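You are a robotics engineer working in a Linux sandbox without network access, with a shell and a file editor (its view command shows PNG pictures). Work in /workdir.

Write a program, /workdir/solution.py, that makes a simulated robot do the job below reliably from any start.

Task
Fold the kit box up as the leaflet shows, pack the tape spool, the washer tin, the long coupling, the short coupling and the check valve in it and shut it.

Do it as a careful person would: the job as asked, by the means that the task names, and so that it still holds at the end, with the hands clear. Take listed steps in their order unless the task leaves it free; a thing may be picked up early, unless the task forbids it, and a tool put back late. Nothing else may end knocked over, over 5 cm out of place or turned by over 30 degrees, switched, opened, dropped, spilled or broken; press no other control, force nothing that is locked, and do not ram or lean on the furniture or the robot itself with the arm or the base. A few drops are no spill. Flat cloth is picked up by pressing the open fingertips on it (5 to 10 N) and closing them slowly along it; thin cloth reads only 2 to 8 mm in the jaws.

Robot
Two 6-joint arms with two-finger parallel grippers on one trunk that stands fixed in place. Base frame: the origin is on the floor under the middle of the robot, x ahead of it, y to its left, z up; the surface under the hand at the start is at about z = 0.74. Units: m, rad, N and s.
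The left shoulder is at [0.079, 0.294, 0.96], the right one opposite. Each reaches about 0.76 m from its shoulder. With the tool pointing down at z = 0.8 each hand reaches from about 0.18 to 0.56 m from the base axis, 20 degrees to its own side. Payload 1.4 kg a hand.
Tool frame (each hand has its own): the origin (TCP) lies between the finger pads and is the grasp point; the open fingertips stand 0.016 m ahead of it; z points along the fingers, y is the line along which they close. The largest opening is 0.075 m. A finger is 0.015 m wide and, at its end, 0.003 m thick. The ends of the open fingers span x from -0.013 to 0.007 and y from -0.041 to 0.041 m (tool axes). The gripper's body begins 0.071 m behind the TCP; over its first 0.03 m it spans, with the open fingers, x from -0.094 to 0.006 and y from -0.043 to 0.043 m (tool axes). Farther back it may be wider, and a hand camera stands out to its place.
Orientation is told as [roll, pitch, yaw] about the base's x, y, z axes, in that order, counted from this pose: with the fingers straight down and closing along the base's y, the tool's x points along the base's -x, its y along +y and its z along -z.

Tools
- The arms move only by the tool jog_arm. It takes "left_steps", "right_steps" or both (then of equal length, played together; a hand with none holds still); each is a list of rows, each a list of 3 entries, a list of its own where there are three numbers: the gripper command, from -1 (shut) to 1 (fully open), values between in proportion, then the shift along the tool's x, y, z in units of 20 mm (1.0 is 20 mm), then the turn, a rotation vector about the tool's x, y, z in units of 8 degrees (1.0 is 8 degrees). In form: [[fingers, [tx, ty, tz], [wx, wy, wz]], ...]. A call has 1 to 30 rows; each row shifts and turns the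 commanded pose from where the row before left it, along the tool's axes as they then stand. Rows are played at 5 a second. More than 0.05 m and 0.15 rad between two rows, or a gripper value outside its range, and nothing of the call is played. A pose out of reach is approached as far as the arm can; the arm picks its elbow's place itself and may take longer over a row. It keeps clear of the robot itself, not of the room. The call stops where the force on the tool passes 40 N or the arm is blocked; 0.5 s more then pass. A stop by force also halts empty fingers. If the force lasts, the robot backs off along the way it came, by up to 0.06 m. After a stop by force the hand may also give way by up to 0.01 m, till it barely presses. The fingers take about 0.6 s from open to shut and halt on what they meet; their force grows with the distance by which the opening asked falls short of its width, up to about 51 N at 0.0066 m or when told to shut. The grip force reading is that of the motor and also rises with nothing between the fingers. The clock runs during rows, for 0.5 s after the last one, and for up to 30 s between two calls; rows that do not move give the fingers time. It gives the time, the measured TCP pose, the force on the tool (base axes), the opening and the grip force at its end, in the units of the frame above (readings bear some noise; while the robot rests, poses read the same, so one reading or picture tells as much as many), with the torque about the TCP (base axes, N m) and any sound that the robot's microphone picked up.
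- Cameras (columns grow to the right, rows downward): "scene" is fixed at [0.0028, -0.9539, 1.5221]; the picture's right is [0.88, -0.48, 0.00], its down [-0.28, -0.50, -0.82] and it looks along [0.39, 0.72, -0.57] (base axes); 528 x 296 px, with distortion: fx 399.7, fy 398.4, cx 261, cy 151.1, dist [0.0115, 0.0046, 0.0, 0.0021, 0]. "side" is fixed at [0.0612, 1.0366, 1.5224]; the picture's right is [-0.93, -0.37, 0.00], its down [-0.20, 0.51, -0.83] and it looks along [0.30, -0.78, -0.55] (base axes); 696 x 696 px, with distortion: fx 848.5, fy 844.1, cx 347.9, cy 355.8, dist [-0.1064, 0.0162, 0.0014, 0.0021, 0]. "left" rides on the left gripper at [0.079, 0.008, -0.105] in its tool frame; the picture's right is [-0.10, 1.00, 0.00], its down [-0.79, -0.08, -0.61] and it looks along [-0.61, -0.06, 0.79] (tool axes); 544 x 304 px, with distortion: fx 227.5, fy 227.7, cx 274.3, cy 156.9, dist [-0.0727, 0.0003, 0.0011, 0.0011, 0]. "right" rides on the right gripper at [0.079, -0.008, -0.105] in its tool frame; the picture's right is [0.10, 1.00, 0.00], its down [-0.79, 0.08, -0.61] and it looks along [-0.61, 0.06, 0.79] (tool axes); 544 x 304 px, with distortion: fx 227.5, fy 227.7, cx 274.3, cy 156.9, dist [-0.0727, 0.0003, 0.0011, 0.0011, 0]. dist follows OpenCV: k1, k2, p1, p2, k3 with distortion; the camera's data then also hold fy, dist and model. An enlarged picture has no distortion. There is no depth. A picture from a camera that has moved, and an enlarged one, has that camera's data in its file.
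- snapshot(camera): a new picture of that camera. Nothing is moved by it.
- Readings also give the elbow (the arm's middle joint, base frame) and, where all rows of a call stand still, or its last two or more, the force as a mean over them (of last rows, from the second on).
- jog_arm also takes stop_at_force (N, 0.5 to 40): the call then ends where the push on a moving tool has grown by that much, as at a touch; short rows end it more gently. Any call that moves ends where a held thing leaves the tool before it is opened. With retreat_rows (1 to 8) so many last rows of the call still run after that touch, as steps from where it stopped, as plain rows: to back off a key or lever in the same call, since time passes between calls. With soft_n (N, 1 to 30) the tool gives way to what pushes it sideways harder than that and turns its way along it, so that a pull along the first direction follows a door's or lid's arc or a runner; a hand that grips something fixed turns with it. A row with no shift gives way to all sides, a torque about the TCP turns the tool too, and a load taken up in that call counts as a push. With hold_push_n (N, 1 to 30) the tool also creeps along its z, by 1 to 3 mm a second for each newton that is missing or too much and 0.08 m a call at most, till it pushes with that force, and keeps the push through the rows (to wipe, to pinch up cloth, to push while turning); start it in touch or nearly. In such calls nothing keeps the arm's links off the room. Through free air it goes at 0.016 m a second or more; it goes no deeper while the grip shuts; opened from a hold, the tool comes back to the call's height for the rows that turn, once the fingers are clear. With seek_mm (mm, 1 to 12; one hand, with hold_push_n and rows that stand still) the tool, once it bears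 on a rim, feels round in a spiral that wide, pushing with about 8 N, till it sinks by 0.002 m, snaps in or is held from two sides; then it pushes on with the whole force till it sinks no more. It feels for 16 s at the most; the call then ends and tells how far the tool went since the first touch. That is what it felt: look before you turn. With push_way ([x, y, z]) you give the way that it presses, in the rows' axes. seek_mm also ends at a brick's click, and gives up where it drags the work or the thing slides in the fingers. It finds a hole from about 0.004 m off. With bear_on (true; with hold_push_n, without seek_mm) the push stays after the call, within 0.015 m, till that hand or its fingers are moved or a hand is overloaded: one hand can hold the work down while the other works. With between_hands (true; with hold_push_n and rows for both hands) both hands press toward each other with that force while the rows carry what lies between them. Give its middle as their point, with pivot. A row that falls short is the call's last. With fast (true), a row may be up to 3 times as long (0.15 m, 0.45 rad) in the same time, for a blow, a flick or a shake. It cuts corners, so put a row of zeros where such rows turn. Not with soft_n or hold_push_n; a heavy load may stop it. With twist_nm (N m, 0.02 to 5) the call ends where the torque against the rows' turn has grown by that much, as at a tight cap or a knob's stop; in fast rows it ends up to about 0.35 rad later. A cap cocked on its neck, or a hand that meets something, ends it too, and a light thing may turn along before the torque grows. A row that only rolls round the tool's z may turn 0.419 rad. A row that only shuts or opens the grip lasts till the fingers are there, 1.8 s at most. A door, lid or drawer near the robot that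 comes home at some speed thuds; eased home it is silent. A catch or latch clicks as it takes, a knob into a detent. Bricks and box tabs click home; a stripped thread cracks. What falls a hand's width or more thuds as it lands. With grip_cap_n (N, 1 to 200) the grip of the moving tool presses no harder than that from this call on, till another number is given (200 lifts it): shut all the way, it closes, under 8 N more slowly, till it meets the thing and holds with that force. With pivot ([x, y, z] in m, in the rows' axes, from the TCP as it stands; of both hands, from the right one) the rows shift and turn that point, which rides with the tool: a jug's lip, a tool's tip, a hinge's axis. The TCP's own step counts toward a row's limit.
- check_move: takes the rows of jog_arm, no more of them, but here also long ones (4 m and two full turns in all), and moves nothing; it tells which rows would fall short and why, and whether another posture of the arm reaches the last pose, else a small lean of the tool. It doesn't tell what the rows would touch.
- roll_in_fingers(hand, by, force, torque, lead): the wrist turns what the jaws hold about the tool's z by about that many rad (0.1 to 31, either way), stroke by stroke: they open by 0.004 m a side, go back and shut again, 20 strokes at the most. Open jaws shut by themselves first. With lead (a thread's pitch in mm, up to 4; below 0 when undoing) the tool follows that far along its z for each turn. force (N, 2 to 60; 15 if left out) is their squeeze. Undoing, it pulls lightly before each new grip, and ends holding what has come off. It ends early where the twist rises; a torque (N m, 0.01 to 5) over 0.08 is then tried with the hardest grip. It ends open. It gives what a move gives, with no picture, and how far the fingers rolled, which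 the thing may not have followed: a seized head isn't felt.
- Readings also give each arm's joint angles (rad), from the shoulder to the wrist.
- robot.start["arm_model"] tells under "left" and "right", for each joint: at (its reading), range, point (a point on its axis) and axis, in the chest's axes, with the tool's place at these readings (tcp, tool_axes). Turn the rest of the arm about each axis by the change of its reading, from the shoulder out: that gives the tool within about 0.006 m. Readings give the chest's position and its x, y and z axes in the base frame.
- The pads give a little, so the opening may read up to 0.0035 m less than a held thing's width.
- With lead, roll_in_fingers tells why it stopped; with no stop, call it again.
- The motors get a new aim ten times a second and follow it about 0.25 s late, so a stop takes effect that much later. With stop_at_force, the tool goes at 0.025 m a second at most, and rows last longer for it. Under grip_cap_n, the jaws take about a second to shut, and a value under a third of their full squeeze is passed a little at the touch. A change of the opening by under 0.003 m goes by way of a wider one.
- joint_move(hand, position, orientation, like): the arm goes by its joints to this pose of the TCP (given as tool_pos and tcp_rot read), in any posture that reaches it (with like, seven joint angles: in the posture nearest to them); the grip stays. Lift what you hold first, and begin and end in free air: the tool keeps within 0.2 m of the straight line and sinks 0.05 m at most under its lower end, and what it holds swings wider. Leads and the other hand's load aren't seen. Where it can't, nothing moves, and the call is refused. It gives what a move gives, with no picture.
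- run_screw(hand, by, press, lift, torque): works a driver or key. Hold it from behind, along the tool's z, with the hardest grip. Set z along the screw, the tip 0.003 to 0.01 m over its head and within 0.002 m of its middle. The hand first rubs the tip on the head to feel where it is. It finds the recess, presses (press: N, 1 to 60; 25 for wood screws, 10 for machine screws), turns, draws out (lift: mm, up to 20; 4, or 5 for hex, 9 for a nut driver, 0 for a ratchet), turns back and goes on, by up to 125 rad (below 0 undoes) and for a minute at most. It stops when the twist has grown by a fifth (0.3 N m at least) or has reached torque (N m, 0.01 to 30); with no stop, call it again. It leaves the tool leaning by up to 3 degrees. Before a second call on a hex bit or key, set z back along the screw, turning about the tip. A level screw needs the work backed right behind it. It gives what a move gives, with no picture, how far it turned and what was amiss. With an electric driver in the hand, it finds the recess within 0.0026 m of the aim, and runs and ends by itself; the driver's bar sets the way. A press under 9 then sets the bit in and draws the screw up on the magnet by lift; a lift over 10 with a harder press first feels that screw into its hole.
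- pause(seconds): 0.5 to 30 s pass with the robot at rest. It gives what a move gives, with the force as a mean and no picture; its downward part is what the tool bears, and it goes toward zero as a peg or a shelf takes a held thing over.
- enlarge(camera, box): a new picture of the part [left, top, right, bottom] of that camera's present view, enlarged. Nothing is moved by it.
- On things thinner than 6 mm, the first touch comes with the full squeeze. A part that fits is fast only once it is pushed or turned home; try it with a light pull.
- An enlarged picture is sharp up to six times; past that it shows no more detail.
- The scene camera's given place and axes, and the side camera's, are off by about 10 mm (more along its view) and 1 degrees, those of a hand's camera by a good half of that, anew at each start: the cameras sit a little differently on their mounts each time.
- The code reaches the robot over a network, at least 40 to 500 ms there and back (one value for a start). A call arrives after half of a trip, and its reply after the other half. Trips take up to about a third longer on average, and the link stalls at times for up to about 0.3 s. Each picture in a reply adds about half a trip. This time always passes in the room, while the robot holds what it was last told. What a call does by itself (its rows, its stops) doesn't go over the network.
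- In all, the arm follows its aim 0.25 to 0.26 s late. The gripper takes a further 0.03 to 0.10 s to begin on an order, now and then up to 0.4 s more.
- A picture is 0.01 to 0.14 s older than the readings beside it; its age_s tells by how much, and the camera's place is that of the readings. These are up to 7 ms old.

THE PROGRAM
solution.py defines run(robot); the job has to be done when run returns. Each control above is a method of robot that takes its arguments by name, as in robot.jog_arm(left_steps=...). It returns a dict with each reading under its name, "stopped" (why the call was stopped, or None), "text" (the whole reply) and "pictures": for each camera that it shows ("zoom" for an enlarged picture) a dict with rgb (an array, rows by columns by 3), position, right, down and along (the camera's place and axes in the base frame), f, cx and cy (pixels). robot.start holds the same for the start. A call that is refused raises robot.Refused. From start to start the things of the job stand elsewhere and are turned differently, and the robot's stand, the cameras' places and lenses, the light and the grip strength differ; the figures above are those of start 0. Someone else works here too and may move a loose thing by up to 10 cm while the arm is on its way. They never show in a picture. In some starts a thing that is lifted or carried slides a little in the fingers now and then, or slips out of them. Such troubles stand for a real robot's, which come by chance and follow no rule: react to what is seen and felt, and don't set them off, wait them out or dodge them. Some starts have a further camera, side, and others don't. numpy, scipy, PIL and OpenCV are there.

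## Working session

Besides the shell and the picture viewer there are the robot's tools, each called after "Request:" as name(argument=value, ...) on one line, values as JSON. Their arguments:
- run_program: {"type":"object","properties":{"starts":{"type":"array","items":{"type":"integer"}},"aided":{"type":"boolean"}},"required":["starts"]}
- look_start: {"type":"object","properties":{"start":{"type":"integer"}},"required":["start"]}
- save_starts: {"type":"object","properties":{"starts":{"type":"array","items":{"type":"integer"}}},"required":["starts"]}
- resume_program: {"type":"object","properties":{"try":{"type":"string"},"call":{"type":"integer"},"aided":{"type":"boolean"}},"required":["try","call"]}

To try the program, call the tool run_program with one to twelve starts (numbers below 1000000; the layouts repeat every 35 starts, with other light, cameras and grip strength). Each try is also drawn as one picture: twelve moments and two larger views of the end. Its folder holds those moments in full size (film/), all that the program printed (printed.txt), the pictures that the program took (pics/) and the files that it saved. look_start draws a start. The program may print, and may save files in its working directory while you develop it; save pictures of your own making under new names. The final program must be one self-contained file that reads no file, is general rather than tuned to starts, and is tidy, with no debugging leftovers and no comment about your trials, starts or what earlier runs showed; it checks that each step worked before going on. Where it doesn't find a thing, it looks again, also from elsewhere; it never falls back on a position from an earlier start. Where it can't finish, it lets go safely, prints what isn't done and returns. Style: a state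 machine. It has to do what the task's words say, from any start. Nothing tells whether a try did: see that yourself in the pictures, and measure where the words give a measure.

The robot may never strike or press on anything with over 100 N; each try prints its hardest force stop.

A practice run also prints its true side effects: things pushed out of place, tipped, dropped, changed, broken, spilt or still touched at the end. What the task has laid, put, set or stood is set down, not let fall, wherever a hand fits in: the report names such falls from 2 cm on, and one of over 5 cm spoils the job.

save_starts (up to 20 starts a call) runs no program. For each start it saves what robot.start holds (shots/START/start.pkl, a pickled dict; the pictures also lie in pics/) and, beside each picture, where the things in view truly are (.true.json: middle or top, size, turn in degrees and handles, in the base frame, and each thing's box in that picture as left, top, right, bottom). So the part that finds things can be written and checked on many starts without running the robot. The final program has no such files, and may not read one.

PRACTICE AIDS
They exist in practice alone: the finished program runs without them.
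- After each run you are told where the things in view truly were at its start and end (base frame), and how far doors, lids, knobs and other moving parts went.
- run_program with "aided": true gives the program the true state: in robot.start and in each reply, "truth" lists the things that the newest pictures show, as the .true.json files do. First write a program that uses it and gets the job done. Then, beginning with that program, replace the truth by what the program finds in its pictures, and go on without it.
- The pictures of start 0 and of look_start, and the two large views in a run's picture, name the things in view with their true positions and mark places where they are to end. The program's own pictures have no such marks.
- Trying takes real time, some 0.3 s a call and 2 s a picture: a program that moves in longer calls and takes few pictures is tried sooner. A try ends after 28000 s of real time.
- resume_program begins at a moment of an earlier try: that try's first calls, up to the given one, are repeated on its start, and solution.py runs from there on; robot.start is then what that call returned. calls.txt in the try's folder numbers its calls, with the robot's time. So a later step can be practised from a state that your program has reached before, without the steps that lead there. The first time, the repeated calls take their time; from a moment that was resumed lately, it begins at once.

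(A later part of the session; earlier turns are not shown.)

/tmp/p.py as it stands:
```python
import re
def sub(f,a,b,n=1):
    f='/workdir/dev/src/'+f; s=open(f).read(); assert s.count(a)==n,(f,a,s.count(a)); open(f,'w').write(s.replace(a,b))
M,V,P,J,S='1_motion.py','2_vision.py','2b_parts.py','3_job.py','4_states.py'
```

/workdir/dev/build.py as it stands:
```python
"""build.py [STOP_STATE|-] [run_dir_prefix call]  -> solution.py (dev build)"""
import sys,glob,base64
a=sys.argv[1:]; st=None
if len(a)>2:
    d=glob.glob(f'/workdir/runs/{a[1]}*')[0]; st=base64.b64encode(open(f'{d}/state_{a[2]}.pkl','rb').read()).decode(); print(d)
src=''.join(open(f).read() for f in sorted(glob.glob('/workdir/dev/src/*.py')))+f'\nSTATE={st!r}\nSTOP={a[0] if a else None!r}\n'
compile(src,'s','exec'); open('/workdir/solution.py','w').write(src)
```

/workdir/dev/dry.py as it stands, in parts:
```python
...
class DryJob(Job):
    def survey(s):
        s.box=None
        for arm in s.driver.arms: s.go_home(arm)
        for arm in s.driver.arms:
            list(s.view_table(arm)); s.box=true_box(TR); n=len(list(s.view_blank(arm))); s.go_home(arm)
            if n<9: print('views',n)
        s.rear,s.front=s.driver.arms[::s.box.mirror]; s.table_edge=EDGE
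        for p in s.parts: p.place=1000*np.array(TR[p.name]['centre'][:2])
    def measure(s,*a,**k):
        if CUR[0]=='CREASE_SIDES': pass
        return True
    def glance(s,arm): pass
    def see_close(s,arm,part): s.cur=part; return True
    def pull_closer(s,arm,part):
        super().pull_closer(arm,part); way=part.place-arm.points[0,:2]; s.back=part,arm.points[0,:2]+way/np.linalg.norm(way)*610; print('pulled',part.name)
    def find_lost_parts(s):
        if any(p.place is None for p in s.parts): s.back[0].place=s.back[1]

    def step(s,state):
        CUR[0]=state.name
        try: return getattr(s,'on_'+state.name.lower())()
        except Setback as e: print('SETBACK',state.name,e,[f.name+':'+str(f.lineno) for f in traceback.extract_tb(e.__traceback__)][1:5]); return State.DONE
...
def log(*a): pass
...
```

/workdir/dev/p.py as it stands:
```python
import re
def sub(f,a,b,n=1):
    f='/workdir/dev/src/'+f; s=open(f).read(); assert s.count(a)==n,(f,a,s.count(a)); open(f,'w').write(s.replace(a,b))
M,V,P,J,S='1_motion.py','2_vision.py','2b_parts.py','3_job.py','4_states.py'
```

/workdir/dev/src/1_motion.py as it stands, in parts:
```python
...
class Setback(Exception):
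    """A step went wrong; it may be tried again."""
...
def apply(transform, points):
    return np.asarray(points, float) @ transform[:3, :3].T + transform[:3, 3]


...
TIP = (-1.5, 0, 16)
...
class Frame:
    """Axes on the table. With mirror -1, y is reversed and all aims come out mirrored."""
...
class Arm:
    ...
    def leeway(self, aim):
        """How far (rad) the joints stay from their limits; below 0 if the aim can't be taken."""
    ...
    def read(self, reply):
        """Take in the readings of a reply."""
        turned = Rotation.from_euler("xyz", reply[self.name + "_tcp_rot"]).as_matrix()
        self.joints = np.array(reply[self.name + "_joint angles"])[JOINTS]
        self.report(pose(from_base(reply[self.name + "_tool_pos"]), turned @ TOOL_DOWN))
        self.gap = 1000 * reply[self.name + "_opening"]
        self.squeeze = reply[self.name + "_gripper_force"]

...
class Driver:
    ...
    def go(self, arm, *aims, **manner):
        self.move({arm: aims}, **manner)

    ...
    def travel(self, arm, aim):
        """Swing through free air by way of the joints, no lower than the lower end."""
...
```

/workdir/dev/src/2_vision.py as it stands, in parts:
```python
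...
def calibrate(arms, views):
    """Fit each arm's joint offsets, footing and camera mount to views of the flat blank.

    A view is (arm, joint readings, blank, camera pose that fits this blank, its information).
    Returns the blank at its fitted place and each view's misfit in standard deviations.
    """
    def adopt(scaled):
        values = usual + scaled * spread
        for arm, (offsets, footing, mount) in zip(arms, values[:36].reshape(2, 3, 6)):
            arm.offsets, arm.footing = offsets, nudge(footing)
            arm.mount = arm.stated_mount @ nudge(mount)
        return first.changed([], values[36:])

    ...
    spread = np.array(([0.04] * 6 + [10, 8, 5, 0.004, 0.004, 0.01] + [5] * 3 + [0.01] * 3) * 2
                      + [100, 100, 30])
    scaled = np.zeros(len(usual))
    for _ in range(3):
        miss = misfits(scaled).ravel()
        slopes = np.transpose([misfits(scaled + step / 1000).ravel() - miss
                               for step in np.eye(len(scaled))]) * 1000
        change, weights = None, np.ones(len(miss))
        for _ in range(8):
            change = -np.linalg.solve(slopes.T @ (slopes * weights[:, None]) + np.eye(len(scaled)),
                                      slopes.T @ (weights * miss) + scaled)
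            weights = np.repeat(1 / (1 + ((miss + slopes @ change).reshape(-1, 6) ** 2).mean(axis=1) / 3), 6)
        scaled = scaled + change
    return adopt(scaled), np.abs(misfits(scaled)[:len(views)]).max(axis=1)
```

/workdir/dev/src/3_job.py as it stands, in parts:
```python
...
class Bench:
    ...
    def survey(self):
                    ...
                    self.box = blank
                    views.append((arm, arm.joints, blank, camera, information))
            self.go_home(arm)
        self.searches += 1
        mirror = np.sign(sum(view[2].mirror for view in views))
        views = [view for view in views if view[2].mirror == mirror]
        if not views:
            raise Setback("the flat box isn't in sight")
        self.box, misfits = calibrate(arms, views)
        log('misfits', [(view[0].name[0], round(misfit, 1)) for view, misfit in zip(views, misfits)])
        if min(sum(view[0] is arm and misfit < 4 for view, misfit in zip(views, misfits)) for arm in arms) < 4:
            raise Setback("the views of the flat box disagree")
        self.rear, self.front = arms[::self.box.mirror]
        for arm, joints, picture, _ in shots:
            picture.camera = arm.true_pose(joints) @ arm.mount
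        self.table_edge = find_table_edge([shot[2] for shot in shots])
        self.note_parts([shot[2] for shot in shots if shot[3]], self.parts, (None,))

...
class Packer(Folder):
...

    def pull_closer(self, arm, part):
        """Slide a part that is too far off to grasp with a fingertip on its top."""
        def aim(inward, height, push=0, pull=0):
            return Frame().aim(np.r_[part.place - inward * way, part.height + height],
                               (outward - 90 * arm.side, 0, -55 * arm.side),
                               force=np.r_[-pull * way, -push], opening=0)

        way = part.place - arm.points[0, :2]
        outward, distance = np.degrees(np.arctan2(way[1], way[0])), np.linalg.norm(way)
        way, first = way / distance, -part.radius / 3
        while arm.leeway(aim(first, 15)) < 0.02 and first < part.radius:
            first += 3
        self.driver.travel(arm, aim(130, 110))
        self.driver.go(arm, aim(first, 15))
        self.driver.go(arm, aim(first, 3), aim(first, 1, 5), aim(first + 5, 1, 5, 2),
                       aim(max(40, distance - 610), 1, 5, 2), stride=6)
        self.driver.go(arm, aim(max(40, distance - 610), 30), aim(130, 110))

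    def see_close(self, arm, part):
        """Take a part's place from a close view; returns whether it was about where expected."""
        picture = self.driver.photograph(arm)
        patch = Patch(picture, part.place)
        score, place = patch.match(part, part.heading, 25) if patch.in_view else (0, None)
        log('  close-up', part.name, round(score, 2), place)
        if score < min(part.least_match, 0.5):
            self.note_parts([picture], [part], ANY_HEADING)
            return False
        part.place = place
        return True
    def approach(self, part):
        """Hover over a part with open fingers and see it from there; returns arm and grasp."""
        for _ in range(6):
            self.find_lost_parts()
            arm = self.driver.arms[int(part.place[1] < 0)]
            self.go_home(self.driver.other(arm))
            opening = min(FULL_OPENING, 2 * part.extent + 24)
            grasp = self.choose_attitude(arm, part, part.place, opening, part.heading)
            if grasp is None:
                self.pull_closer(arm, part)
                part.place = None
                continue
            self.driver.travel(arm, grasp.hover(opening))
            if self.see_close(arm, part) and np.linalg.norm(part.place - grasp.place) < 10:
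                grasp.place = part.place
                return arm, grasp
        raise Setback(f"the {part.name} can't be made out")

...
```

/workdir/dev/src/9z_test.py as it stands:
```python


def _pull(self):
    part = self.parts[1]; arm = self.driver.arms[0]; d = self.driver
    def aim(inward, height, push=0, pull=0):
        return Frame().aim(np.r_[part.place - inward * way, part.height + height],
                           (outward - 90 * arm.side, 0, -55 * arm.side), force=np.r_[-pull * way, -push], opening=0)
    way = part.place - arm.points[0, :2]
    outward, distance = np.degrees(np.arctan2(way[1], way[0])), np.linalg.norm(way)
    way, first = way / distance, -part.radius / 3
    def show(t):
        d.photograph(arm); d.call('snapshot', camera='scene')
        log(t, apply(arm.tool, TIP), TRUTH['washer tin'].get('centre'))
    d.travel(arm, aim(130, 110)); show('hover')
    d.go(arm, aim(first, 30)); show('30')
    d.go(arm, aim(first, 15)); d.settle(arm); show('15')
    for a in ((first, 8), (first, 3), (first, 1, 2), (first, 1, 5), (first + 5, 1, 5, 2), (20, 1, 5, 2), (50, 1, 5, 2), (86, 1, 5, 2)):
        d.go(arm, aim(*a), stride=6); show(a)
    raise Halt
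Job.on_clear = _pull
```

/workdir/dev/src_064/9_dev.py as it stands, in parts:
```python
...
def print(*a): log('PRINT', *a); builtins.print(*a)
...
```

View /tmp/o.png

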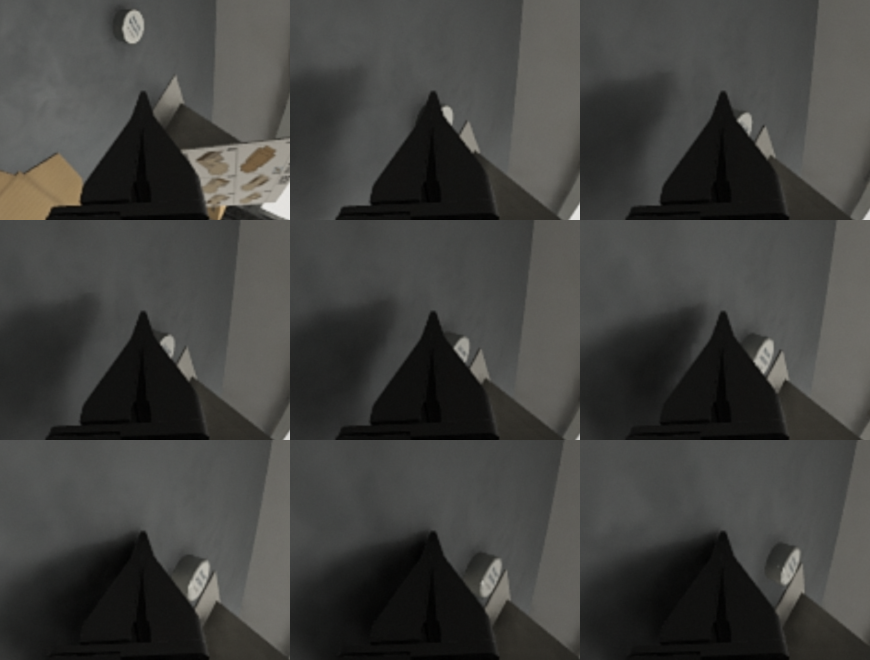

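```bash
cd /workdir && mv dev/src/9z_test.py /tmp/ && cat > /tmp/a.py <<'E'
exec(open('/workdir/dev/p.py').read())
s=open('/workdir/dev/src/'+J).read()
a=s.index('    def pull_closer'); b=s.index('    def see_close')
sub(J,s[a:b],'''    def pull_closer(self, arm, part):
        """Slide a part that is too far off to grasp, with a fingertip on its top."""
        def aim(inward, height, tilt, push=0, pull=0):
            return Frame().aim(np.r_[part.place - inward * way, part.height + height],
                               (outward - 90 * arm.side, 0, -tilt * arm.side),
                               force=np.r_[-pull * way, -push], opening=0)

        driver, way = self.driver, part.place - arm.points[0, :2]
        outward, distance = np.degrees(np.arctan2(way[1], way[0])), np.linalg.norm(way)
        way, last = way / distance, np.clip(distance - 610, 40, 90)
        for first, tilt in itertools.product(part.radius * np.array([-0.3, 0, 0.3, 0.6]), (52, 58, 64)):
            if arm.leeway(aim(first, 12, tilt)) > 0.02:
                break
        else:
            raise Setback(f"the {part.name} is out of reach")
        driver.travel(arm, aim(55, 45, tilt))
        expected = part.place
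        if not self.see_close(arm, part) or np.linalg.norm(part.place - expected) > 10:
            return
        driver.go(arm, aim(first, 12, tilt))
        driver.go(arm, aim(first, 3, tilt), *[aim(first, 1, tilt, push) for push in range(6)], stride=6)
        log('  pull', apply(arm.tool, TIP))
        if apply(arm.tool, TIP)[2] > part.height - 9:
            driver.go(arm, aim(first + 5, 1, tilt, 5, 2), aim(last, 1, tilt, 5, 2), aim(last, 1, tilt, 2), stride=6)
            part.place = part.place - (last - first) * way
        driver.go(arm, aim(first, 12, tilt), aim(55, 45, tilt))

''')
sub(J,'''                self.pull_closer(arm, part)
                part.place = None
''','''                self.pull_closer(arm, part)
''')
sub(J,'''        for _ in range(6):
            self.find_lost_parts()''','''        for _ in range(8):
            self.find_lost_parts()''')
sub(V,'''    Returns the blank at its fitted place and each view's misfit in standard deviations.''','''    Returns the blank at its fitted place, each view's misfit and the largest correction, both
    in standard deviations.''')
sub(V,'''[:len(views)]).max(axis=1)
''','''[:len(views)]).max(axis=1), np.abs(scaled).max()
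''')
sub(J,'self.box, misfits = calibrate','self.box, misfits, correction = calibrate')
sub(J,'''        log('misfits', [(view[0].name[0], round(misfit, 1)) for view, misfit in zip(views, misfits)])
        if min(sum(view[0] is arm and misfit < 4 for view, misfit in zip(views, misfits)) for arm in arms) < 4:''','''        log('misfits', round(correction, 1), [view[0].name[0] for view in views].count('l'), len(views), np.sort(misfits)[-4:])
        agreeing = [view[0] for view, misfit in zip(views, misfits) if misfit < 4]
        if min(map(agreeing.count, arms)) < 4 or correction > 3.5 + self.searches:''')
E
python /tmp/a.py; python - <<'E'
s=open('/workdir/dev/dry.py').read()
a=s.index('    def pull_closer'); b=s.index('    def step(s')
s=s[:a]+"    def pull_closer(s,arm,part): super().pull_closer(arm,part); print('pulled',part.name,part.place)\n"+s[b:]
s=s.replace("['centre'][:2])\n","['centre'][:2])\n        if os.environ.get('TIN'): s.parts[1].place=np.array(eval(os.environ['TIN']),float)\n")
open('/workdir/dev/dry.py','w').write(s)
E
TIN=790,138 python dev/dry.py 10:292; TIN=820,230 python dev/dry.py 10:292; python dev/build.py
```

```text
===== 10:292
views 8
views 8
pulled washer tin [696.  158.9]
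The box is folded, packed and shut.
  sim s 1259 {'SURVEY': 96, 'CLEAR': 50, 'CREASE_SI': 166, 'FOLD_SIDE': 93, 'FOLD_EARS': 170, 'CREASE_FR': 28, 'ROLL_FRON': 63, 'CREASE_LI': 221, 'FOLD_LID': 80, 'CREASE_BA': 30, 'PACK': 171, 'SHUT': 93} real 33
===== 10:292
views 8
views 8
pulled washer tin [736.7 237.7]
pulled washer tin [661.2 244.6]
The box is folded, packed and shut.
  sim s 1272 {'SURVEY': 96, 'CLEAR': 50, 'CREASE_SI': 166, 'FOLD_SIDE': 93, 'FOLD_EARS': 170, 'CREASE_FR': 28, 'ROLL_FRON': 63, 'CREASE_LI': 221, 'FOLD_LID': 80, 'CREASE_BA': 30, 'PACK': 184, 'SHUT': 93} real 32
```

Request:
run_program(starts=[0,1,2,3,4,5,6,7,8,9,10,17], aided=true)

```text
start 0: the program ran to its end; ended at 1478 s after 605 calls; force stops 0; side effects: none; picture: runs/066_start0/film.png
truly, at the start (base frame, m): kit box middle [0.442, -0.006, 0.741], turned 0.0 degrees; tape spool middle [0.572, 0.346, 0.748], turned -151.0 degrees; kit box inside top [0.442, -0.004, 0.743], turned 0.0 degrees; washer tin middle [0.383, 0.366, 0.75], turned -132.0 degrees; long coupling middle [0.387, -0.314, 0.761], turned -140.0 degrees; short coupling middle [0.331, -0.245, 0.754], turned 6.0 degrees; check valve middle [0.627, -0.122, 0.752], turned -135.0 degrees; kit box left lid wing middle [0.335, 0.196, 0.741], turned to 0.0 degrees (shut 90.0, open 0.0); kit box left front ear middle [0.325, -0.109, 0.741], turned to -0.0 degrees (shut 90.0, open 0.0); kit box inner wall middle [0.442, -0.166, 0.741], turned to -0.0 degrees (shut 90.0, open 0.0); kit box left back ear middle [0.325, 0.096, 0.741], turned to 0.0 degrees (shut 90.0, open 0.0); kit box wall top middle [0.442, -0.137, 0.741], turned to -0.0 degrees (shut 90.0, open 0.0); kit box lid middle [0.442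, 0.193, 0.741], turned to 0.0 degrees (shut 90.0, open 0.0); kit box front wall middle [0.442, -0.108, 0.741], turned to -0.0 degrees (shut 90.0, open 0.0); kit box back wall middle [0.442, 0.096, 0.741], turned to -0.0 degrees (shut 90.0, open 0.0); kit box lid flap middle [0.442, 0.286, 0.741], turned to 0.0 degrees (shut 90.0, open 0.0)
truly, at the end (base frame, m): kit box middle [0.39, -0.035, 0.742], turned -1.0 degrees; tape spool middle [0.497, 0.386, 0.748], turned -144.0 degrees; kit box inside top [0.39, -0.033, 0.743], turned -1.0 degrees; washer tin middle [0.383, 0.366, 0.75], turned -132.0 degrees; long coupling middle [0.375, -0.384, 0.761], turned -155.0 degrees; short coupling middle [0.294, -0.416, 0.754], turned -54.0 degrees; check valve middle [0.49, -0.383, 0.752], turned -163.0 degrees; kit box lid flap middle [0.394, 0.249, 0.758], turned to 53.3 degrees (shut 90.0, open 0.0); kit box left lid wing middle [0.307, 0.169, 0.761], turned to 92.7 degrees (shut 90.0, open 0.0); kit box lid middle [0.393, 0.165, 0.741], turned to 0.0 degrees (shut 90.0, open 0.0); kit box wall top middle [0.389, -0.108, 0.793], turned to 84.0 degrees (shut 90.0, open 0.0); kit box left front ear middle [0.327, -0.107, 0.767], turned to 89.6 degrees (shut 90.0, open 0.0); kit box front wall middle [0.389, -0.111, 0.767], turned to 89.5 degrees (shut 90.0, open 0.0); kit box inner wall middle [0.389, -0.104, 0.768], turned to 95.1 degrees (shut 90.0, open 0.0); kit box right lid wing middle [0.491, 0.167, 0.758], turned to 55.6 degrees (shut 90.0, open 0.0); kit box right front ear middle [0.452, -0.109, 0.767], turned to 89.6 degrees (shut 90.0, open 0.0)
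truly, parts that move: kit box left lid wing turns from 90 (shut) to 0 (open) degrees: 0 at the start, 0 to 172 on the way, 92.7 at the end; kit box left front ear turns from 90 (shut) to 0 (open) degrees: -0 at the start, -77.8 to 149.8 on the way, 89.6 at the end; kit box inner wall turns from 90 (shut) to 0 (open) degrees: -0 at the start, -0 to 109.9 on the way, 95.1 at the end; kit box left back ear turns from 90 (shut) to 0 (open) degrees: 0 at the start, -77.8 to 148.3 on the way, 81.1 at the end; kit box wall top turns from 90 (shut) to 0 (open) degrees: -0 at the start, -0 to 97.9 on the way, 84 at the end; kit box lid turns from 90 (shut) to 0 (open) degrees: 0 at the start, -0.3 to 0.3 on the way, 0 at the end; kit box front wall turns from 90 (shut) to 0 (open) degrees: -0 at the start, -0.1 to 91.1 on the way, 89.5 at the end; kit box back wall turns from 90 (shut) to 0 (open) degrees: -0 at the start, -1.5 to 1.3 on the way, -0 at the end
Not done: standing the lid's wings and flap up; creasing the back wall; packing the parts; shutting the lid.

start 1: the program ran to its end; ended at 856 s after 346 calls; force stops 0; side effects: none; picture: runs/066_start1/film.png
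truly, at the start (base frame, m): kit box middle [0.396, -0.075, 0.741], turned -28.0 degrees; tape spool middle [0.364, 0.333, 0.748], turned -163.0 degrees; kit box inside top [0.397, -0.074, 0.743], turned -28.0 degrees; washer tin middle [0.596, 0.255, 0.75], turned -10.0 degrees; long coupling middle [0.532, -0.329, 0.761], turned 174.0 degrees; short coupling middle [0.288, -0.29, 0.754], turned -19.0 degrees; check valve middle [0.238, -0.267, 0.752], turned 6.0 degrees; kit box left back ear middle [0.341, 0.07, 0.741], turned to 0.0 degrees (shut 90.0, open 0.0); kit box left lid wing middle [0.397, 0.154, 0.741], turned to 0.0 degrees (shut 90.0, open 0.0); kit box wall top middle [0.334, -0.191, 0.741], turned to -0.0 degrees (shut 90.0, open 0.0); kit box left side middle [0.293, -0.02, 0.741], turned to 0.0 degrees (shut 90.0, open 0.0); kit box inner wall middle [0.321, -0.216, 0.741], turned to -0.0 degrees (shut 90.0, open 0.0); kit box front wall middle [0.348, -0.165, 0.741], turned to -0.0 degrees (shut 90.0, open 0.0); kit box left front ear middle [0.245, -0.111, 0.741], turned to -0.0 degrees (shut 90.0, open 0.0); kit box back wall middle [0.444, 0.015, 0.741], turned to -0.0 degrees (shut 90.0, open 0.0); kit box lid middle [0.49, 0.101, 0.741], turned to 0.0 degrees (shut 90.0, open 0.0)
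truly, at the end (base frame, m): kit box middle [0.362, -0.334, 0.774], turned -72.0 degrees; tape spool middle [0.357, 0.386, 0.748], turned -154.0 degrees; kit box inside top [0.364, -0.334, 0.775], turned -72.0 degrees; washer tin middle [0.498, 0.387, 0.75], turned 6.0 degrees; long coupling middle [0.318, -0.407, 0.761], turned 53.0 degrees; short coupling middle [0.377, -0.382, 0.754], turned 17.0 degrees; check valve middle [0.298, -0.384, 0.752], turned -124.0 degrees; kit box front wall middle [0.265, -0.364, 0.787], turned to 2.0 degrees (shut 90.0, open 0.0); kit box wall top middle [0.238, -0.372, 0.792], turned to 0.6 degrees (shut 90.0, open 0.0); kit box left side middle [0.328, -0.225, 0.777], turned to 28.6 degrees (shut 90.0, open 0.0); kit box inner wall middle [0.211, -0.381, 0.797], turned to 0.8 degrees (shut 90.0, open 0.0); kit box left front ear middle [0.231, -0.255, 0.79], turned to 1.1 degrees (shut 90.0, open 0.0); kit box right side middle [0.397, -0.446, 0.783], turned to 0.5 degrees (shut 90.0, open 0.0); kit box right front ear middle [0.3, -0.475, 0.796], turned to 0.3 degrees (shut 90.0, open 0.0); kit box back wall middle [0.459, -0.305, 0.761], turned to 1.3 degrees (shut 90.0, open 0.0); kit box left back ear middle [0.425, -0.195, 0.764], turned to 0.8 degrees (shut 90.0, open 0.0)
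truly, parts that move: kit box left back ear turns from 90 (shut) to 0 (open) degrees: 0 at the start, 0 to 0.8 on the way, 0.8 at the end; kit box left lid wing turns from 90 (shut) to 0 (open) degrees: 0 at the start, 0 to 1.4 on the way, 1.4 at the end; kit box wall top turns from 90 (shut) to 0 (open) degrees: -0 at the start, -0 to 9 on the way, 0.6 at the end; kit box left side turns from 90 (shut) to 0 (open) degrees: 0 at the start, 0 to 40 on the way, 28.6 at the end; kit box inner wall turns from 90 (shut) to 0 (open) degrees: -0 at the start, -0 to 7.9 on the way, 0.8 at the end; kit box front wall turns from 90 (shut) to 0 (open) degrees: -0 at the start, -0 to 15.4 on the way, 2 at the end; kit box left front ear turns from 90 (shut) to 0 (open) degrees: -0 at the start, -0 to 1.1 on the way, 1.1 at the end; kit box back wall turns from 90 (shut) to 0 (open) degrees: -0 at the start, -1.2 to 3.9 on the way, 1.3 at the end
While creasing the side walls: the box has moved.
While creasing the side walls: a move fell short.
While creasing the side walls: the box doesn't look as it should.
While creasing the side walls: the box doesn't look as it should.
While creasing the side walls: the box doesn't look as it should.
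While creasing the side walls: the box doesn't look as it should.
While creasing the side walls: the box doesn't look as it should.
While standing the side walls up: the blank is out of reach.
While standing the side walls up: the box doesn't look as it should.
While standing the side walls up: the blank is out of reach.
While standing the side walls up: the blank is out of reach.
While standing the side walls up: the blank is out of reach.
While standing the side walls up: the blank is out of reach.
While standing the side walls up: the blank is out of reach.
While standing the side walls up: the blank is out of reach.
While standing the side walls up: the blank is out of reach.
Not done: standing the side walls up; folding the ears in; creasing the front wall; rolling the front wall over; creasing the lid's wings and flap; standing the lid's wings and flap up; creasing the back wall; packing the parts; shutting the lid.

start 2: the program ran to its end; ended at 1780 s after 771 calls; force stops 0; side effects: none; picture: runs/066_start2/film.png
truly, at the start (base frame, m): kit box middle [0.494, 0.02, 0.741], turned -34.0 degrees; tape spool middle [0.355, 0.328, 0.748], turned 127.0 degrees; kit box inside top [0.495, 0.022, 0.743], turned -34.0 degrees; washer tin middle [0.531, 0.412, 0.75], turned 124.0 degrees; long coupling middle [0.34, -0.276, 0.761], turned 71.0 degrees; short coupling middle [0.668, -0.191, 0.754], turned 60.0 degrees; check valve middle [0.645, -0.287, 0.752], turned -26.0 degrees; kit box left side middle [0.397, 0.086, 0.741], turned to 0.0 degrees (shut 90.0, open 0.0); kit box left front ear middle [0.34, 0.001, 0.741], turned to -0.0 degrees (shut 90.0, open 0.0); kit box inner wall middle [0.405, -0.112, 0.741], turned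 to -0.0 degrees (shut 90.0, open 0.0); kit box left back ear middle [0.454, 0.17, 0.741], turned to 0.0 degrees (shut 90.0, open 0.0); kit box wall top middle [0.421, -0.088, 0.741], turned to -0.0 degrees (shut 90.0, open 0.0); kit box front wall middle [0.437, -0.064, 0.741], turned to -0.0 degrees (shut 90.0, open 0.0); kit box back wall middle [0.552, 0.105, 0.741], turned to -0.0 degrees (shut 90.0, open 0.0); kit box left lid wing middle [0.519, 0.248, 0.741], turned to 0.0 degrees (shut 90.0, open 0.0); kit box right front ear middle [0.534, -0.13, 0.741], turned to -0.0 degrees (shut 90.0, open 0.0)
truly, at the end (base frame, m): kit box middle [0.384, -0.046, 0.741], turned -3.0 degrees; tape spool middle [0.331, -0.06, 0.751], turned 161.0 degrees; kit box inside top [0.384, -0.045, 0.743], turned -3.0 degrees; washer tin middle [0.418, -0.067, 0.753], turned 44.0 degrees; long coupling middle [0.367, -0.019, 0.764], turned 111.0 degrees; short coupling middle [0.416, -0.015, 0.757], turned 126.0 degrees; check valve middle [0.328, -0.01, 0.755], turned 57.0 degrees; kit box wall top middle [0.38, -0.12, 0.793], turned to 82.7 degrees (shut 90.0, open 0.0); kit box front wall middle [0.38, -0.123, 0.767], turned to 89.5 degrees (shut 90.0, open 0.0); kit box left front ear middle [0.318, -0.116, 0.767], turned to 89.6 degrees (shut 90.0, open 0.0); kit box inner wall middle [0.38, -0.116, 0.768], turned to 96.4 degrees (shut 90.0, open 0.0); kit box lid flap middle [0.381, -0.111, 0.766], turned to 85.2 degrees (shut 90.0, open 0.0); kit box right front ear middle [0.442, -0.123, 0.767], turned to 89.6 degrees (shut 90.0, open 0.0); kit box lid middle [0.384, -0.039, 0.79], turned to 94.6 degrees (shut 90.0, open 0.0); kit box left side middle [0.292, -0.042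, 0.767], turned to 89.7 degrees (shut 90.0, open 0.0); kit box left lid wing middle [0.298, -0.037, 0.77], turned to 92.0 degrees (shut 90.0, open 0.0)
truly, parts that move: kit box left side turns from 90 (shut) to 0 (open) degrees: 0 at the start, 0 to 161.5 on the way, 89.7 at the end; kit box left front ear turns from 90 (shut) to 0 (open) degrees: -0 at the start, -78.8 to 149.7 on the way, 89.6 at the end; kit box inner wall turns from 90 (shut) to 0 (open) degrees: -0 at the start, -0 to 110.6 on the way, 96.4 at the end; kit box left back ear turns from 90 (shut) to 0 (open) degrees: 0 at the start, -78.9 to 149.3 on the way, 89.5 at the end; kit box wall top turns from 90 (shut) to 0 (open) degrees: -0 at the start, -0 to 97.6 on the way, 82.7 at the end; kit box front wall turns from 90 (shut) to 0 (open) degrees: -0 at the start, -0.1 to 91.5 on the way, 89.5 at the end; kit box back wall turns from 90 (shut) to 0 (open) degrees: -0 at the start, -1.3 to 90.5 on the way, 87.7 at the end; kit box left lid wing turns from 90 (shut) to 0 (open) degrees: 0 at the start, 0 to 172 on the way, 92 at the end
While creasing the side walls: the box won't slide into place.
The box is folded, packed and shut.

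start 3: the program ran to its end; ended at 2105 s after 824 calls; force stops 0; side effects: none; picture: runs/066_start3/film.png
truly, at the start (base frame, m): kit box middle [0.441, -0.128, 0.741], turned -35.0 degrees; tape spool middle [0.472, 0.342, 0.748], turned -48.0 degrees; kit box inside top [0.442, -0.126, 0.743], turned -35.0 degrees; washer tin middle [0.676, 0.317, 0.75], turned 70.0 degrees; long coupling middle [0.481, -0.395, 0.761], turned -55.0 degrees; short coupling middle [0.476, -0.534, 0.754], turned 130.0 degrees; check valve middle [0.341, -0.371, 0.752], turned 7.0 degrees; kit box inner wall middle [0.35, -0.259, 0.741], turned to -0.0 degrees (shut 90.0, open 0.0); kit box wall top middle [0.366, -0.235, 0.741], turned to -0.0 degrees (shut 90.0, open 0.0); kit box front wall middle [0.383, -0.212, 0.741], turned to -0.0 degrees (shut 90.0, open 0.0); kit box right front ear middle [0.479, -0.279, 0.741], turned to -0.0 degrees (shut 90.0, open 0.0); kit box left front ear middle [0.287, -0.145, 0.741], turned to -0.0 degrees (shut 90.0, open 0.0); kit box right side middle [0.537, -0.195, 0.741], turned to 0.0 degrees (shut 90.0, open 0.0); kit box left side middle [0.345, -0.061, 0.741], turned to 0.0 degrees (shut 90.0, open 0.0); kit box back wall middle [0.5, -0.044, 0.741], turned to -0.0 degrees (shut 90.0, open 0.0); kit box right back ear middle [0.595, -0.111, 0.741], turned to 0.0 degrees (shut 90.0, open 0.0)
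truly, at the end (base frame, m): kit box middle [0.445, -0.121, 0.741], turned -4.0 degrees; tape spool middle [0.468, 0.385, 0.748], turned -42.0 degrees; kit box inside top [0.445, -0.119, 0.743], turned -4.0 degrees; washer tin middle [0.39, 0.455, 0.75], turned 91.0 degrees; long coupling middle [0.481, -0.395, 0.761], turned -55.0 degrees; short coupling middle [0.476, -0.534, 0.754], turned 130.0 degrees; check valve middle [0.341, -0.371, 0.752], turned 7.0 degrees; kit box left front ear middle [0.321, -0.214, 0.742], turned to 0.0 degrees (shut 90.0, open 0.0); kit box inner wall middle [0.433, -0.28, 0.742], turned to -0.0 degrees (shut 90.0, open 0.0); kit box wall top middle [0.435, -0.251, 0.742], turned to -0.0 degrees (shut 90.0, open 0.0); kit box front wall middle [0.438, -0.223, 0.742], turned to 0.1 degrees (shut 90.0, open 0.0); kit box left side middle [0.329, -0.112, 0.742], turned to 0.1 degrees (shut 90.0, open 0.0); kit box lid flap middle [0.468, 0.17, 0.742], turned to 0.7 degrees (shut 90.0, open 0.0); kit box left lid wing middle [0.355, 0.089, 0.742], turned to 0.3 degrees (shut 90.0, open 0.0); kit box right front ear middle [0.554, -0.232, 0.742], turned to 0.0 degrees (shut 90.0, open 0.0); kit box lid middle [0.461, 0.078, 0.741], turned to -0.0 degrees (shut 90.0, open 0.0)
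truly, parts that move: kit box inner wall turns from 90 (shut) to 0 (open) degrees: -0 at the start, -0 to -0 on the way, -0 at the end; kit box wall top turns from 90 (shut) to 0 (open) degrees: -0 at the start, -0 to -0 on the way, -0 at the end; kit box front wall turns from 90 (shut) to 0 (open) degrees: -0 at the start, -0 to 0.1 on the way, 0.1 at the end; kit box right front ear turns from 90 (shut) to 0 (open) degrees: -0 at the start, -0 to -0 on the way, 0 at the end; kit box left front ear turns from 90 (shut) to 0 (open) degrees: -0 at the start, -0 to -0 on the way, 0 at the end; kit box right side turns from 90 (shut) to 0 (open) degrees: 0 at the start, 0 to 0.2 on the way, 0.2 at the end; kit box left side turns from 90 (shut) to 0 (open) degrees: 0 at the start, 0 to 0.2 on the way, 0.1 at the end; kit box back wall turns from 90 (shut) to 0 (open) degrees: -0 at the start, -0 to -0 on the way, 0 at the end
While clearing room to fold: the washer tin isn't in the fingers.
While creasing the side walls: the box won't slide into place.
While creasing the side walls: the box won't slide into place.
While creasing the side walls: the box won't slide into place.
While creasing the side walls: the box won't slide into place.
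While creasing the side walls: the box won't slide into place.
While creasing the side walls: the box won't slide into place.
While creasing the side walls: the box won't slide into place.
While creasing the side walls: the box won't slide into place.
While creasing the side walls: the box won't slide into place.
While creasing the side walls: the box won't slide into place.
While creasing the side walls: the box won't slide into place.
While creasing the side walls: the box won't slide into place.
Not done: creasing the side walls; standing the side walls up; folding the ears in; creasing the front wall; rolling the front wall over; creasing the lid's wings and flap; standing the lid's wings and flap up; creasing the back wall; packing the parts; shutting the lid.

start 4: the program ran to its end; ended at 1381 s after 552 calls; force stops 1, the hardest at 40 N; side effects: none; picture: runs/066_start4/film.png
truly, at the start (base frame, m): kit box middle [0.431, -0.002, 0.741], turned 2.0 degrees; tape spool middle [0.655, 0.384, 0.748], turned 4.0 degrees; kit box inside top [0.431, -0.001, 0.743], turned 2.0 degrees; washer tin middle [0.338, 0.355, 0.75], turned 13.0 degrees; long coupling middle [0.537, -0.214, 0.761], turned -105.0 degrees; short coupling middle [0.514, -0.326, 0.754], turned -163.0 degrees; check valve middle [0.436, -0.266, 0.752], turned -113.0 degrees; kit box left back ear middle [0.311, 0.096, 0.741], turned to 0.0 degrees (shut 90.0, open 0.0); kit box left lid wing middle [0.318, 0.197, 0.741], turned to 0.0 degrees (shut 90.0, open 0.0); kit box back wall middle [0.428, 0.1, 0.741], turned to -0.0 degrees (shut 90.0, open 0.0); kit box left side middle [0.314, -0.006, 0.741], turned to 0.0 degrees (shut 90.0, open 0.0);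 kit box lid middle [0.425, 0.197, 0.741], turned to 0.0 degrees (shut 90.0, open 0.0); kit box lid flap middle [0.422, 0.289, 0.741], turned to 0.0 degrees (shut 90.0, open 0.0); kit box right lid wing middle [0.531, 0.204, 0.741], turned to 0.0 degrees (shut 90.0, open 0.0); kit box left front ear middle [0.318, -0.109, 0.741], turned to -0.0 degrees (shut 90.0, open 0.0); kit box right back ear middle [0.545, 0.103, 0.741], turned to 0.0 degrees (shut 90.0, open 0.0)
truly, at the end (base frame, m): kit box middle [0.398, -0.12, 0.742], turned 5.0 degrees; tape spool middle [0.655, 0.384, 0.748], turned 4.0 degrees; kit box inside top [0.398, -0.119, 0.743], turned 5.0 degrees; washer tin middle [0.337, 0.387, 0.75], turned 18.0 degrees; long coupling middle [0.359, -0.387, 0.761], turned -123.0 degrees; short coupling middle [0.499, -0.456, 0.754], turned -170.0 degrees; check valve middle [0.44, -0.387, 0.752], turned -131.0 degrees; kit box left front ear middle [0.295, -0.233, 0.755], turned to 0.0 degrees (shut 90.0, open 0.0); kit box inner wall middle [0.413, -0.279, 0.742], turned to -0.0 degrees (shut 90.0, open 0.0); kit box wall top middle [0.41, -0.251, 0.742], turned to -0.0 degrees (shut 90.0, open 0.0); kit box front wall middle [0.408, -0.222, 0.742], turned to 0.0 degrees (shut 90.0, open 0.0); kit box lid flap middle [0.371, 0.17, 0.742], turned to 0.2 degrees (shut 90.0, open 0.0); kit box left side middle [0.285, -0.131, 0.755], turned to 30.9 degrees (shut 90.0, open 0.0); kit box right front ear middle [0.523, -0.211, 0.749], turned to 0.9 degrees (shut 90.0, open 0.0); kit box lid middle [0.379, 0.078, 0.742], turned to -0.0 degrees (shut 90.0, open 0.0); kit box left lid wing middle [0.273, 0.071, 0.742], turned to 0.4 degrees (shut 90.0, open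 0.0)
truly, parts that move: kit box left back ear turns from 90 (shut) to 0 (open) degrees: 0 at the start, 0 to 0.4 on the way, 0.2 at the end; kit box left lid wing turns from 90 (shut) to 0 (open) degrees: 0 at the start, 0 to 0.5 on the way, 0.4 at the end; kit box back wall turns from 90 (shut) to 0 (open) degrees: -0 at the start, -0.1 to 0.2 on the way, -0 at the end; kit box left side turns from 90 (shut) to 0 (open) degrees: 0 at the start, 0 to 62.4 on the way, 30.9 at the end; kit box lid turns from 90 (shut) to 0 (open) degrees: 0 at the start, -0.1 to 0 on the way, -0 at the end; kit box lid flap turns from 90 (shut) to 0 (open) degrees: 0 at the start, 0 to 0.4 on the way, 0.2 at the end; kit box right lid wing turns from 90 (shut) to 0 (open) degrees: 0 at the start, 0 to 0.5 on the way, 0.5 at the end; kit box left front ear turns from 90 (shut) to 0 (open) degrees: -0 at the start, -0 to 0.2 on the way, 0 at the end
While clearing room to fold: a move was stopped.
While creasing the side walls: the box won't slide into place.
While creasing the side walls: the box has moved.
Not done: creasing the side walls; standing the side walls up; folding the ears in; creasing the front wall; rolling the front wall over; creasing the lid's wings and flap; standing the lid's wings and flap up; creasing the back wall; packing the parts; shutting the lid.

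start 5: the program ran to its end; ended at 1393 s after 604 calls; force stops 2, the hardest at 44 N; side effects: none; picture: runs/066_start5/film.png
truly, at the start (base frame, m): kit box middle [0.422, -0.029, 0.741], turned -6.0 degrees; tape spool middle [0.32, 0.316, 0.748], turned 39.0 degrees; kit box inside top [0.422, -0.028, 0.743], turned -6.0 degrees; washer tin middle [0.704, 0.182, 0.75], turned -8.0 degrees; long coupling middle [0.329, -0.274, 0.761], turned 87.0 degrees; short coupling middle [0.564, -0.265, 0.754], turned 12.0 degrees; check valve middle [0.623, -0.028, 0.752], turned 87.0 degrees; kit box left back ear middle [0.315, 0.083, 0.741], turned to 0.0 degrees (shut 90.0, open 0.0); kit box left side middle [0.305, -0.018, 0.741], turned to 0.0 degrees (shut 90.0, open 0.0); kit box left lid wing middle [0.335, 0.182, 0.741], turned to 0.0 degrees (shut 90.0, open 0.0); kit box back wall middle [0.432, 0.073, 0.741], turned to -0.0 degrees (shut 90.0, open 0.0); kit box lid middle [0.441, 0.169, 0.741], turned to 0.0 degrees (shut 90.0, open 0.0); kit box left front ear middle [0.295, -0.12, 0.741], turned to -0.0 degrees (shut 90.0, open 0.0); kit box lid flap middle [0.45, 0.261, 0.741], turned to 0.0 degrees (shut 90.0, open 0.0); kit box front wall middle [0.412, -0.131, 0.741], turned to -0.0 degrees (shut 90.0, open 0.0); kit box right back ear middle [0.548, 0.061, 0.741], turned to 0.0 degrees (shut 90.0, open 0.0)
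truly, at the end (base frame, m): kit box middle [0.388, -0.036, 0.742], turned 0.0 degrees; tape spool middle [0.317, 0.384, 0.748], turned 54.0 degrees; kit box inside top [0.388, -0.034, 0.743], turned 0.0 degrees; washer tin middle [0.704, 0.182, 0.75], turned -8.0 degrees; long coupling middle [0.314, -0.384, 0.761], turned 73.0 degrees; short coupling middle [0.496, -0.388, 0.754], turned -1.0 degrees; check valve middle [0.623, -0.028, 0.752], turned 87.0 degrees; kit box lid flap middle [0.387, 0.248, 0.758], turned to 51.2 degrees (shut 90.0, open 0.0); kit box left lid wing middle [0.301, 0.167, 0.761], turned to 92.8 degrees (shut 90.0, open 0.0); kit box lid middle [0.387, 0.164, 0.741], turned to 0.1 degrees (shut 90.0, open 0.0); kit box wall top middle [0.388, -0.109, 0.793], turned to 84.6 degrees (shut 90.0, open 0.0); kit box left front ear middle [0.326, -0.109, 0.767], turned to 89.6 degrees (shut 90.0, open 0.0); kit box front wall middle [0.388, -0.112, 0.767], turned to 89.5 degrees (shut 90.0, open 0.0); kit box inner wall middle [0.388, -0.105, 0.768], turned to 94.5 degrees (shut 90.0, open 0.0); kit box right lid wing middle [0.482, 0.167, 0.759], turned to 67.3 degrees (shut 90.0, open 0.0); kit box right front ear middle [0.45, -0.109, 0.767], turned to 89.6 degrees (shut 90.0, open 0.0)
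truly, parts that move: kit box left back ear turns from 90 (shut) to 0 (open) degrees: 0 at the start, -78.8 to 148.9 on the way, 81 at the end; kit box left side turns from 90 (shut) to 0 (open) degrees: 0 at the start, 0 to 161.4 on the way, 90.3 at the end; kit box left lid wing turns from 90 (shut) to 0 (open) degrees: 0 at the start, 0 to 172 on the way, 92.8 at the end; kit box back wall turns from 90 (shut) to 0 (open) degrees: -0 at the start, -1.5 to 3 on the way, -0.1 at the end; kit box lid turns from 90 (shut) to 0 (open) degrees: 0 at the start, -0.2 to 0.2 on the way, 0.1 at the end; kit box left front ear turns from 90 (shut) to 0 (open) degrees: -0 at the start, -78.8 to 150.4 on the way, 89.6 at the end; kit box lid flap turns from 90 (shut) to 0 (open) degrees: 0 at the start, 0 to 101.3 on the way, 51.2 at the end; kit box front wall turns from 90 (shut) to 0 (open) degrees: -0 at the start, -0.1 to 91.3 on the way, 89.5 at the end
Not done: standing the lid's wings and flap up; creasing the back wall; packing the parts; shutting the lid.

start 6: the program ran to its end; ended at 1696 s after 667 calls; force stops 0; side effects: none; picture: runs/066_start6/film.png
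truly, at the start (base frame, m): kit box middle [0.482, -0.125, 0.741], turned -27.0 degrees; tape spool middle [0.341, 0.121, 0.748], turned 146.0 degrees; kit box inside top [0.483, -0.123, 0.743], turned -27.0 degrees; washer tin middle [0.601, 0.276, 0.75], turned -132.0 degrees; long coupling middle [0.324, -0.37, 0.761], turned -15.0 degrees; short coupling middle [0.686, -0.358, 0.754], turned 121.0 degrees; check valve middle [0.349, -0.453, 0.752], turned -12.0 degrees; kit box left front ear middle [0.332, -0.164, 0.741], turned to -0.0 degrees (shut 90.0, open 0.0); kit box inner wall middle [0.411, -0.267, 0.741], turned to -0.0 degrees (shut 90.0, open 0.0); kit box left back ear middle [0.424, 0.019, 0.741], turned to 0.0 degrees (shut 90.0, open 0.0); kit box left side middle [0.378, -0.072, 0.741], turned to 0.0 degrees (shut 90.0, open 0.0); kit box wall top middle [0.423, -0.242, 0.741], turned to -0.0 degrees (shut 90.0, open 0.0); kit box front wall middle [0.436, -0.216, 0.741], turned to -0.0 degrees (shut 90.0, open 0.0); kit box left lid wing middle [0.478, 0.104, 0.741], turned to 0.0 degrees (shut 90.0, open 0.0); kit box right front ear middle [0.541, -0.269, 0.741], turned to -0.0 degrees (shut 90.0, open 0.0); kit box back wall middle [0.528, -0.033, 0.741], turned to -0.0 degrees (shut 90.0, open 0.0)
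truly, at the end (base frame, m): kit box middle [0.391, -0.032, 0.742], turned 0.0 degrees; tape spool middle [0.341, 0.388, 0.748], turned -164.0 degrees; kit box inside top [0.391, -0.031, 0.743], turned 0.0 degrees; washer tin middle [0.499, 0.385, 0.75], turned -118.0 degrees; long coupling middle [0.324, -0.37, 0.761], turned -15.0 degrees; short coupling middle [0.686, -0.358, 0.754], turned 121.0 degrees; check valve middle [0.349, -0.453, 0.752], turned -12.0 degrees; kit box lid flap middle [0.393, 0.251, 0.758], turned to 51.5 degrees (shut 90.0, open 0.0); kit box left lid wing middle [0.297, 0.171, 0.759], turned to 64.0 degrees (shut 90.0, open 0.0); kit box lid middle [0.392, 0.167, 0.741], turned to 0.1 degrees (shut 90.0, open 0.0); kit box wall top middle [0.39, -0.106, 0.793], turned to 83.5 degrees (shut 90.0, open 0.0); kit box right lid wing middle [0.478, 0.169, 0.761], turned to 93.6 degrees (shut 90.0, open 0.0); kit box left front ear middle [0.328, -0.105, 0.767], turned to 89.6 degrees (shut 90.0, open 0.0); kit box front wall middle [0.39, -0.109, 0.767], turned to 89.5 degrees (shut 90.0, open 0.0); kit box inner wall middle [0.39, -0.102, 0.768], turned to 95.6 degrees (shut 90.0, open 0.0); kit box right front ear middle [0.452, -0.106, 0.767], turned to 89.6 degrees (shut 90.0, open 0.0)
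truly, parts that move: kit box left front ear turns from 90 (shut) to 0 (open) degrees: -0 at the start, -78.9 to 149.5 on the way, 89.6 at the end; kit box inner wall turns from 90 (shut) to 0 (open) degrees: -0 at the start, -0 to 109.8 on the way, 95.6 at the end; kit box left back ear turns from 90 (shut) to 0 (open) degrees: 0 at the start, -78.8 to 149.9 on the way, 81.9 at the end; kit box left side turns from 90 (shut) to 0 (open) degrees: 0 at the start, 0 to 161.4 on the way, 90.1 at the end; kit box wall top turns from 90 (shut) to 0 (open) degrees: -0 at the start, -0 to 97.3 on the way, 83.5 at the end; kit box front wall turns from 90 (shut) to 0 (open) degrees: -0 at the start, -0.1 to 91.1 on the way, 89.5 at the end; kit box left lid wing turns from 90 (shut) to 0 (open) degrees: 0 at the start, 0 to 112.8 on the way, 64 at the end; kit box right front ear turns from 90 (shut) to 0 (open) degrees: -0 at the start, -77.9 to 149.2 on the way, 89.6 at the end
While creasing the side walls: the box won't slide into place.
Not done: standing the lid's wings and flap up; creasing the back wall; packing the parts; shutting the lid.

start 7: the program ran to its end; ended at 1649 s after 681 calls; force stops 0; side effects: none; picture: runs/066_start7/film.png
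truly, at the start (base frame, m): kit box middle [0.48, -0.018, 0.741], turned -177.0 degrees; tape spool middle [0.6, 0.238, 0.748], turned 68.0 degrees; kit box inside top [0.481, -0.019, 0.743], turned -177.0 degrees; washer tin middle [0.388, 0.226, 0.75], turned 156.0 degrees; long coupling middle [0.457, -0.527, 0.761], turned 88.0 degrees; short coupling middle [0.377, -0.417, 0.754], turned -55.0 degrees; check valve middle [0.566, -0.394, 0.752], turned -9.0 degrees; kit box right lid wing middle [0.386, -0.226, 0.741], turned to 0.0 degrees (shut 90.0, open 0.0); kit box right back ear middle [0.37, -0.126, 0.741], turned to 0.0 degrees (shut 90.0, open 0.0); kit box lid middle [0.492, -0.217, 0.741], turned to 0.0 degrees (shut 90.0, open 0.0); kit box back wall middle [0.487, -0.12, 0.741], turned to -0.0 degrees (shut 90.0, open 0.0); kit box right side middle [0.363, -0.025, 0.741], turned to 0.0 degrees (shut 90.0, open 0.0); kit box lid flap middle [0.498, -0.309, 0.741], turned to 0.0 degrees (shut 90.0, open 0.0); kit box left lid wing middle [0.599, -0.213, 0.741], turned to 0.0 degrees (shut 90.0, open 0.0); kit box right front ear middle [0.358, 0.078, 0.741], turned to -0.0 degrees (shut 90.0, open 0.0); kit box left back ear middle [0.603, -0.112, 0.741], turned to 0.0 degrees (shut 90.0, open 0.0)
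truly, at the end (base frame, m): kit box middle [0.384, 0.125, 0.741], turned -179.0 degrees; tape spool middle [0.509, 0.388, 0.748], turned 83.0 degrees; kit box inside top [0.384, 0.123, 0.743], turned -179.0 degrees; washer tin middle [0.386, 0.385, 0.75], turned -177.0 degrees; long coupling middle [0.457, -0.527, 0.761], turned 88.0 degrees; short coupling middle [0.377, -0.417, 0.754], turned -55.0 degrees; check valve middle [0.566, -0.394, 0.752], turned -9.0 degrees; kit box inner wall middle [0.383, 0.284, 0.742], turned to -0.0 degrees (shut 90.0, open 0.0); kit box wall top middle [0.383, 0.256, 0.742], turned to -0.0 degrees (shut 90.0, open 0.0); kit box right front ear middle [0.268, 0.226, 0.75], turned to 0.1 degrees (shut 90.0, open 0.0); kit box front wall middle [0.383, 0.227, 0.742], turned to 0.2 degrees (shut 90.0, open 0.0); kit box lid flap middle [0.387, -0.167, 0.742], turned to 0.3 degrees (shut 90.0, open 0.0); kit box left front ear middle [0.497, 0.228, 0.754], turned to -0.0 degrees (shut 90.0, open 0.0); kit box right side middle [0.268, 0.124, 0.75], turned to 18.3 degrees (shut 90.0, open 0.0); kit box left side middle [0.498, 0.126, 0.754], turned to 28.7 degrees (shut 90.0, open 0.0); kit box right lid wing middle [0.28, -0.079, 0.742], turned to 0.3 degrees (shut 90.0, open 0.0)
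truly, parts that move: kit box right lid wing turns from 90 (shut) to 0 (open) degrees: 0 at the start, 0 to 0.4 on the way, 0.3 at the end; kit box right back ear turns from 90 (shut) to 0 (open) degrees: 0 at the start, 0 to 0.1 on the way, 0 at the end; kit box lid turns from 90 (shut) to 0 (open) degrees: 0 at the start, -0.1 to 0 on the way, -0 at the end; kit box back wall turns from 90 (shut) to 0 (open) degrees: -0 at the start, -0 to 0.2 on the way, 0 at the end; kit box right side turns from 90 (shut) to 0 (open) degrees: 0 at the start, 0 to 50 on the way, 18.3 at the end; kit box lid flap turns from 90 (shut) to 0 (open) degrees: 0 at the start, 0 to 0.4 on the way, 0.3 at the end; kit box left lid wing turns from 90 (shut) to 0 (open) degrees: 0 at the start, 0 to 0.4 on the way, 0.4 at the end; kit box right front ear turns from 90 (shut) to 0 (open) degrees: -0 at the start, -0 to 0.2 on the way, 0.1 at the end
While creasing the side walls: the box won't slide into place.
While creasing the side walls: the box won't slide into place.
While creasing the side walls: the box won't slide into place.
While creasing the side walls: the box won't slide into place.
While creasing the side walls: the box won't slide into place.
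While creasing the side walls: the box won't slide into place.
While creasing the side walls: the box won't slide into place.
While creasing the side walls: the box won't slide into place.
Not done: creasing the side walls; standing the side walls up; folding the ears in; creasing the front wall; rolling the front wall over; creasing the lid's wings and flap; standing the lid's wings and flap up; creasing the back wall; packing the parts; shutting the lid.

start 8: the program ran to its end; ended at 1748 s after 768 calls; force stops 0; side effects: none; picture: runs/066_start8/film.png
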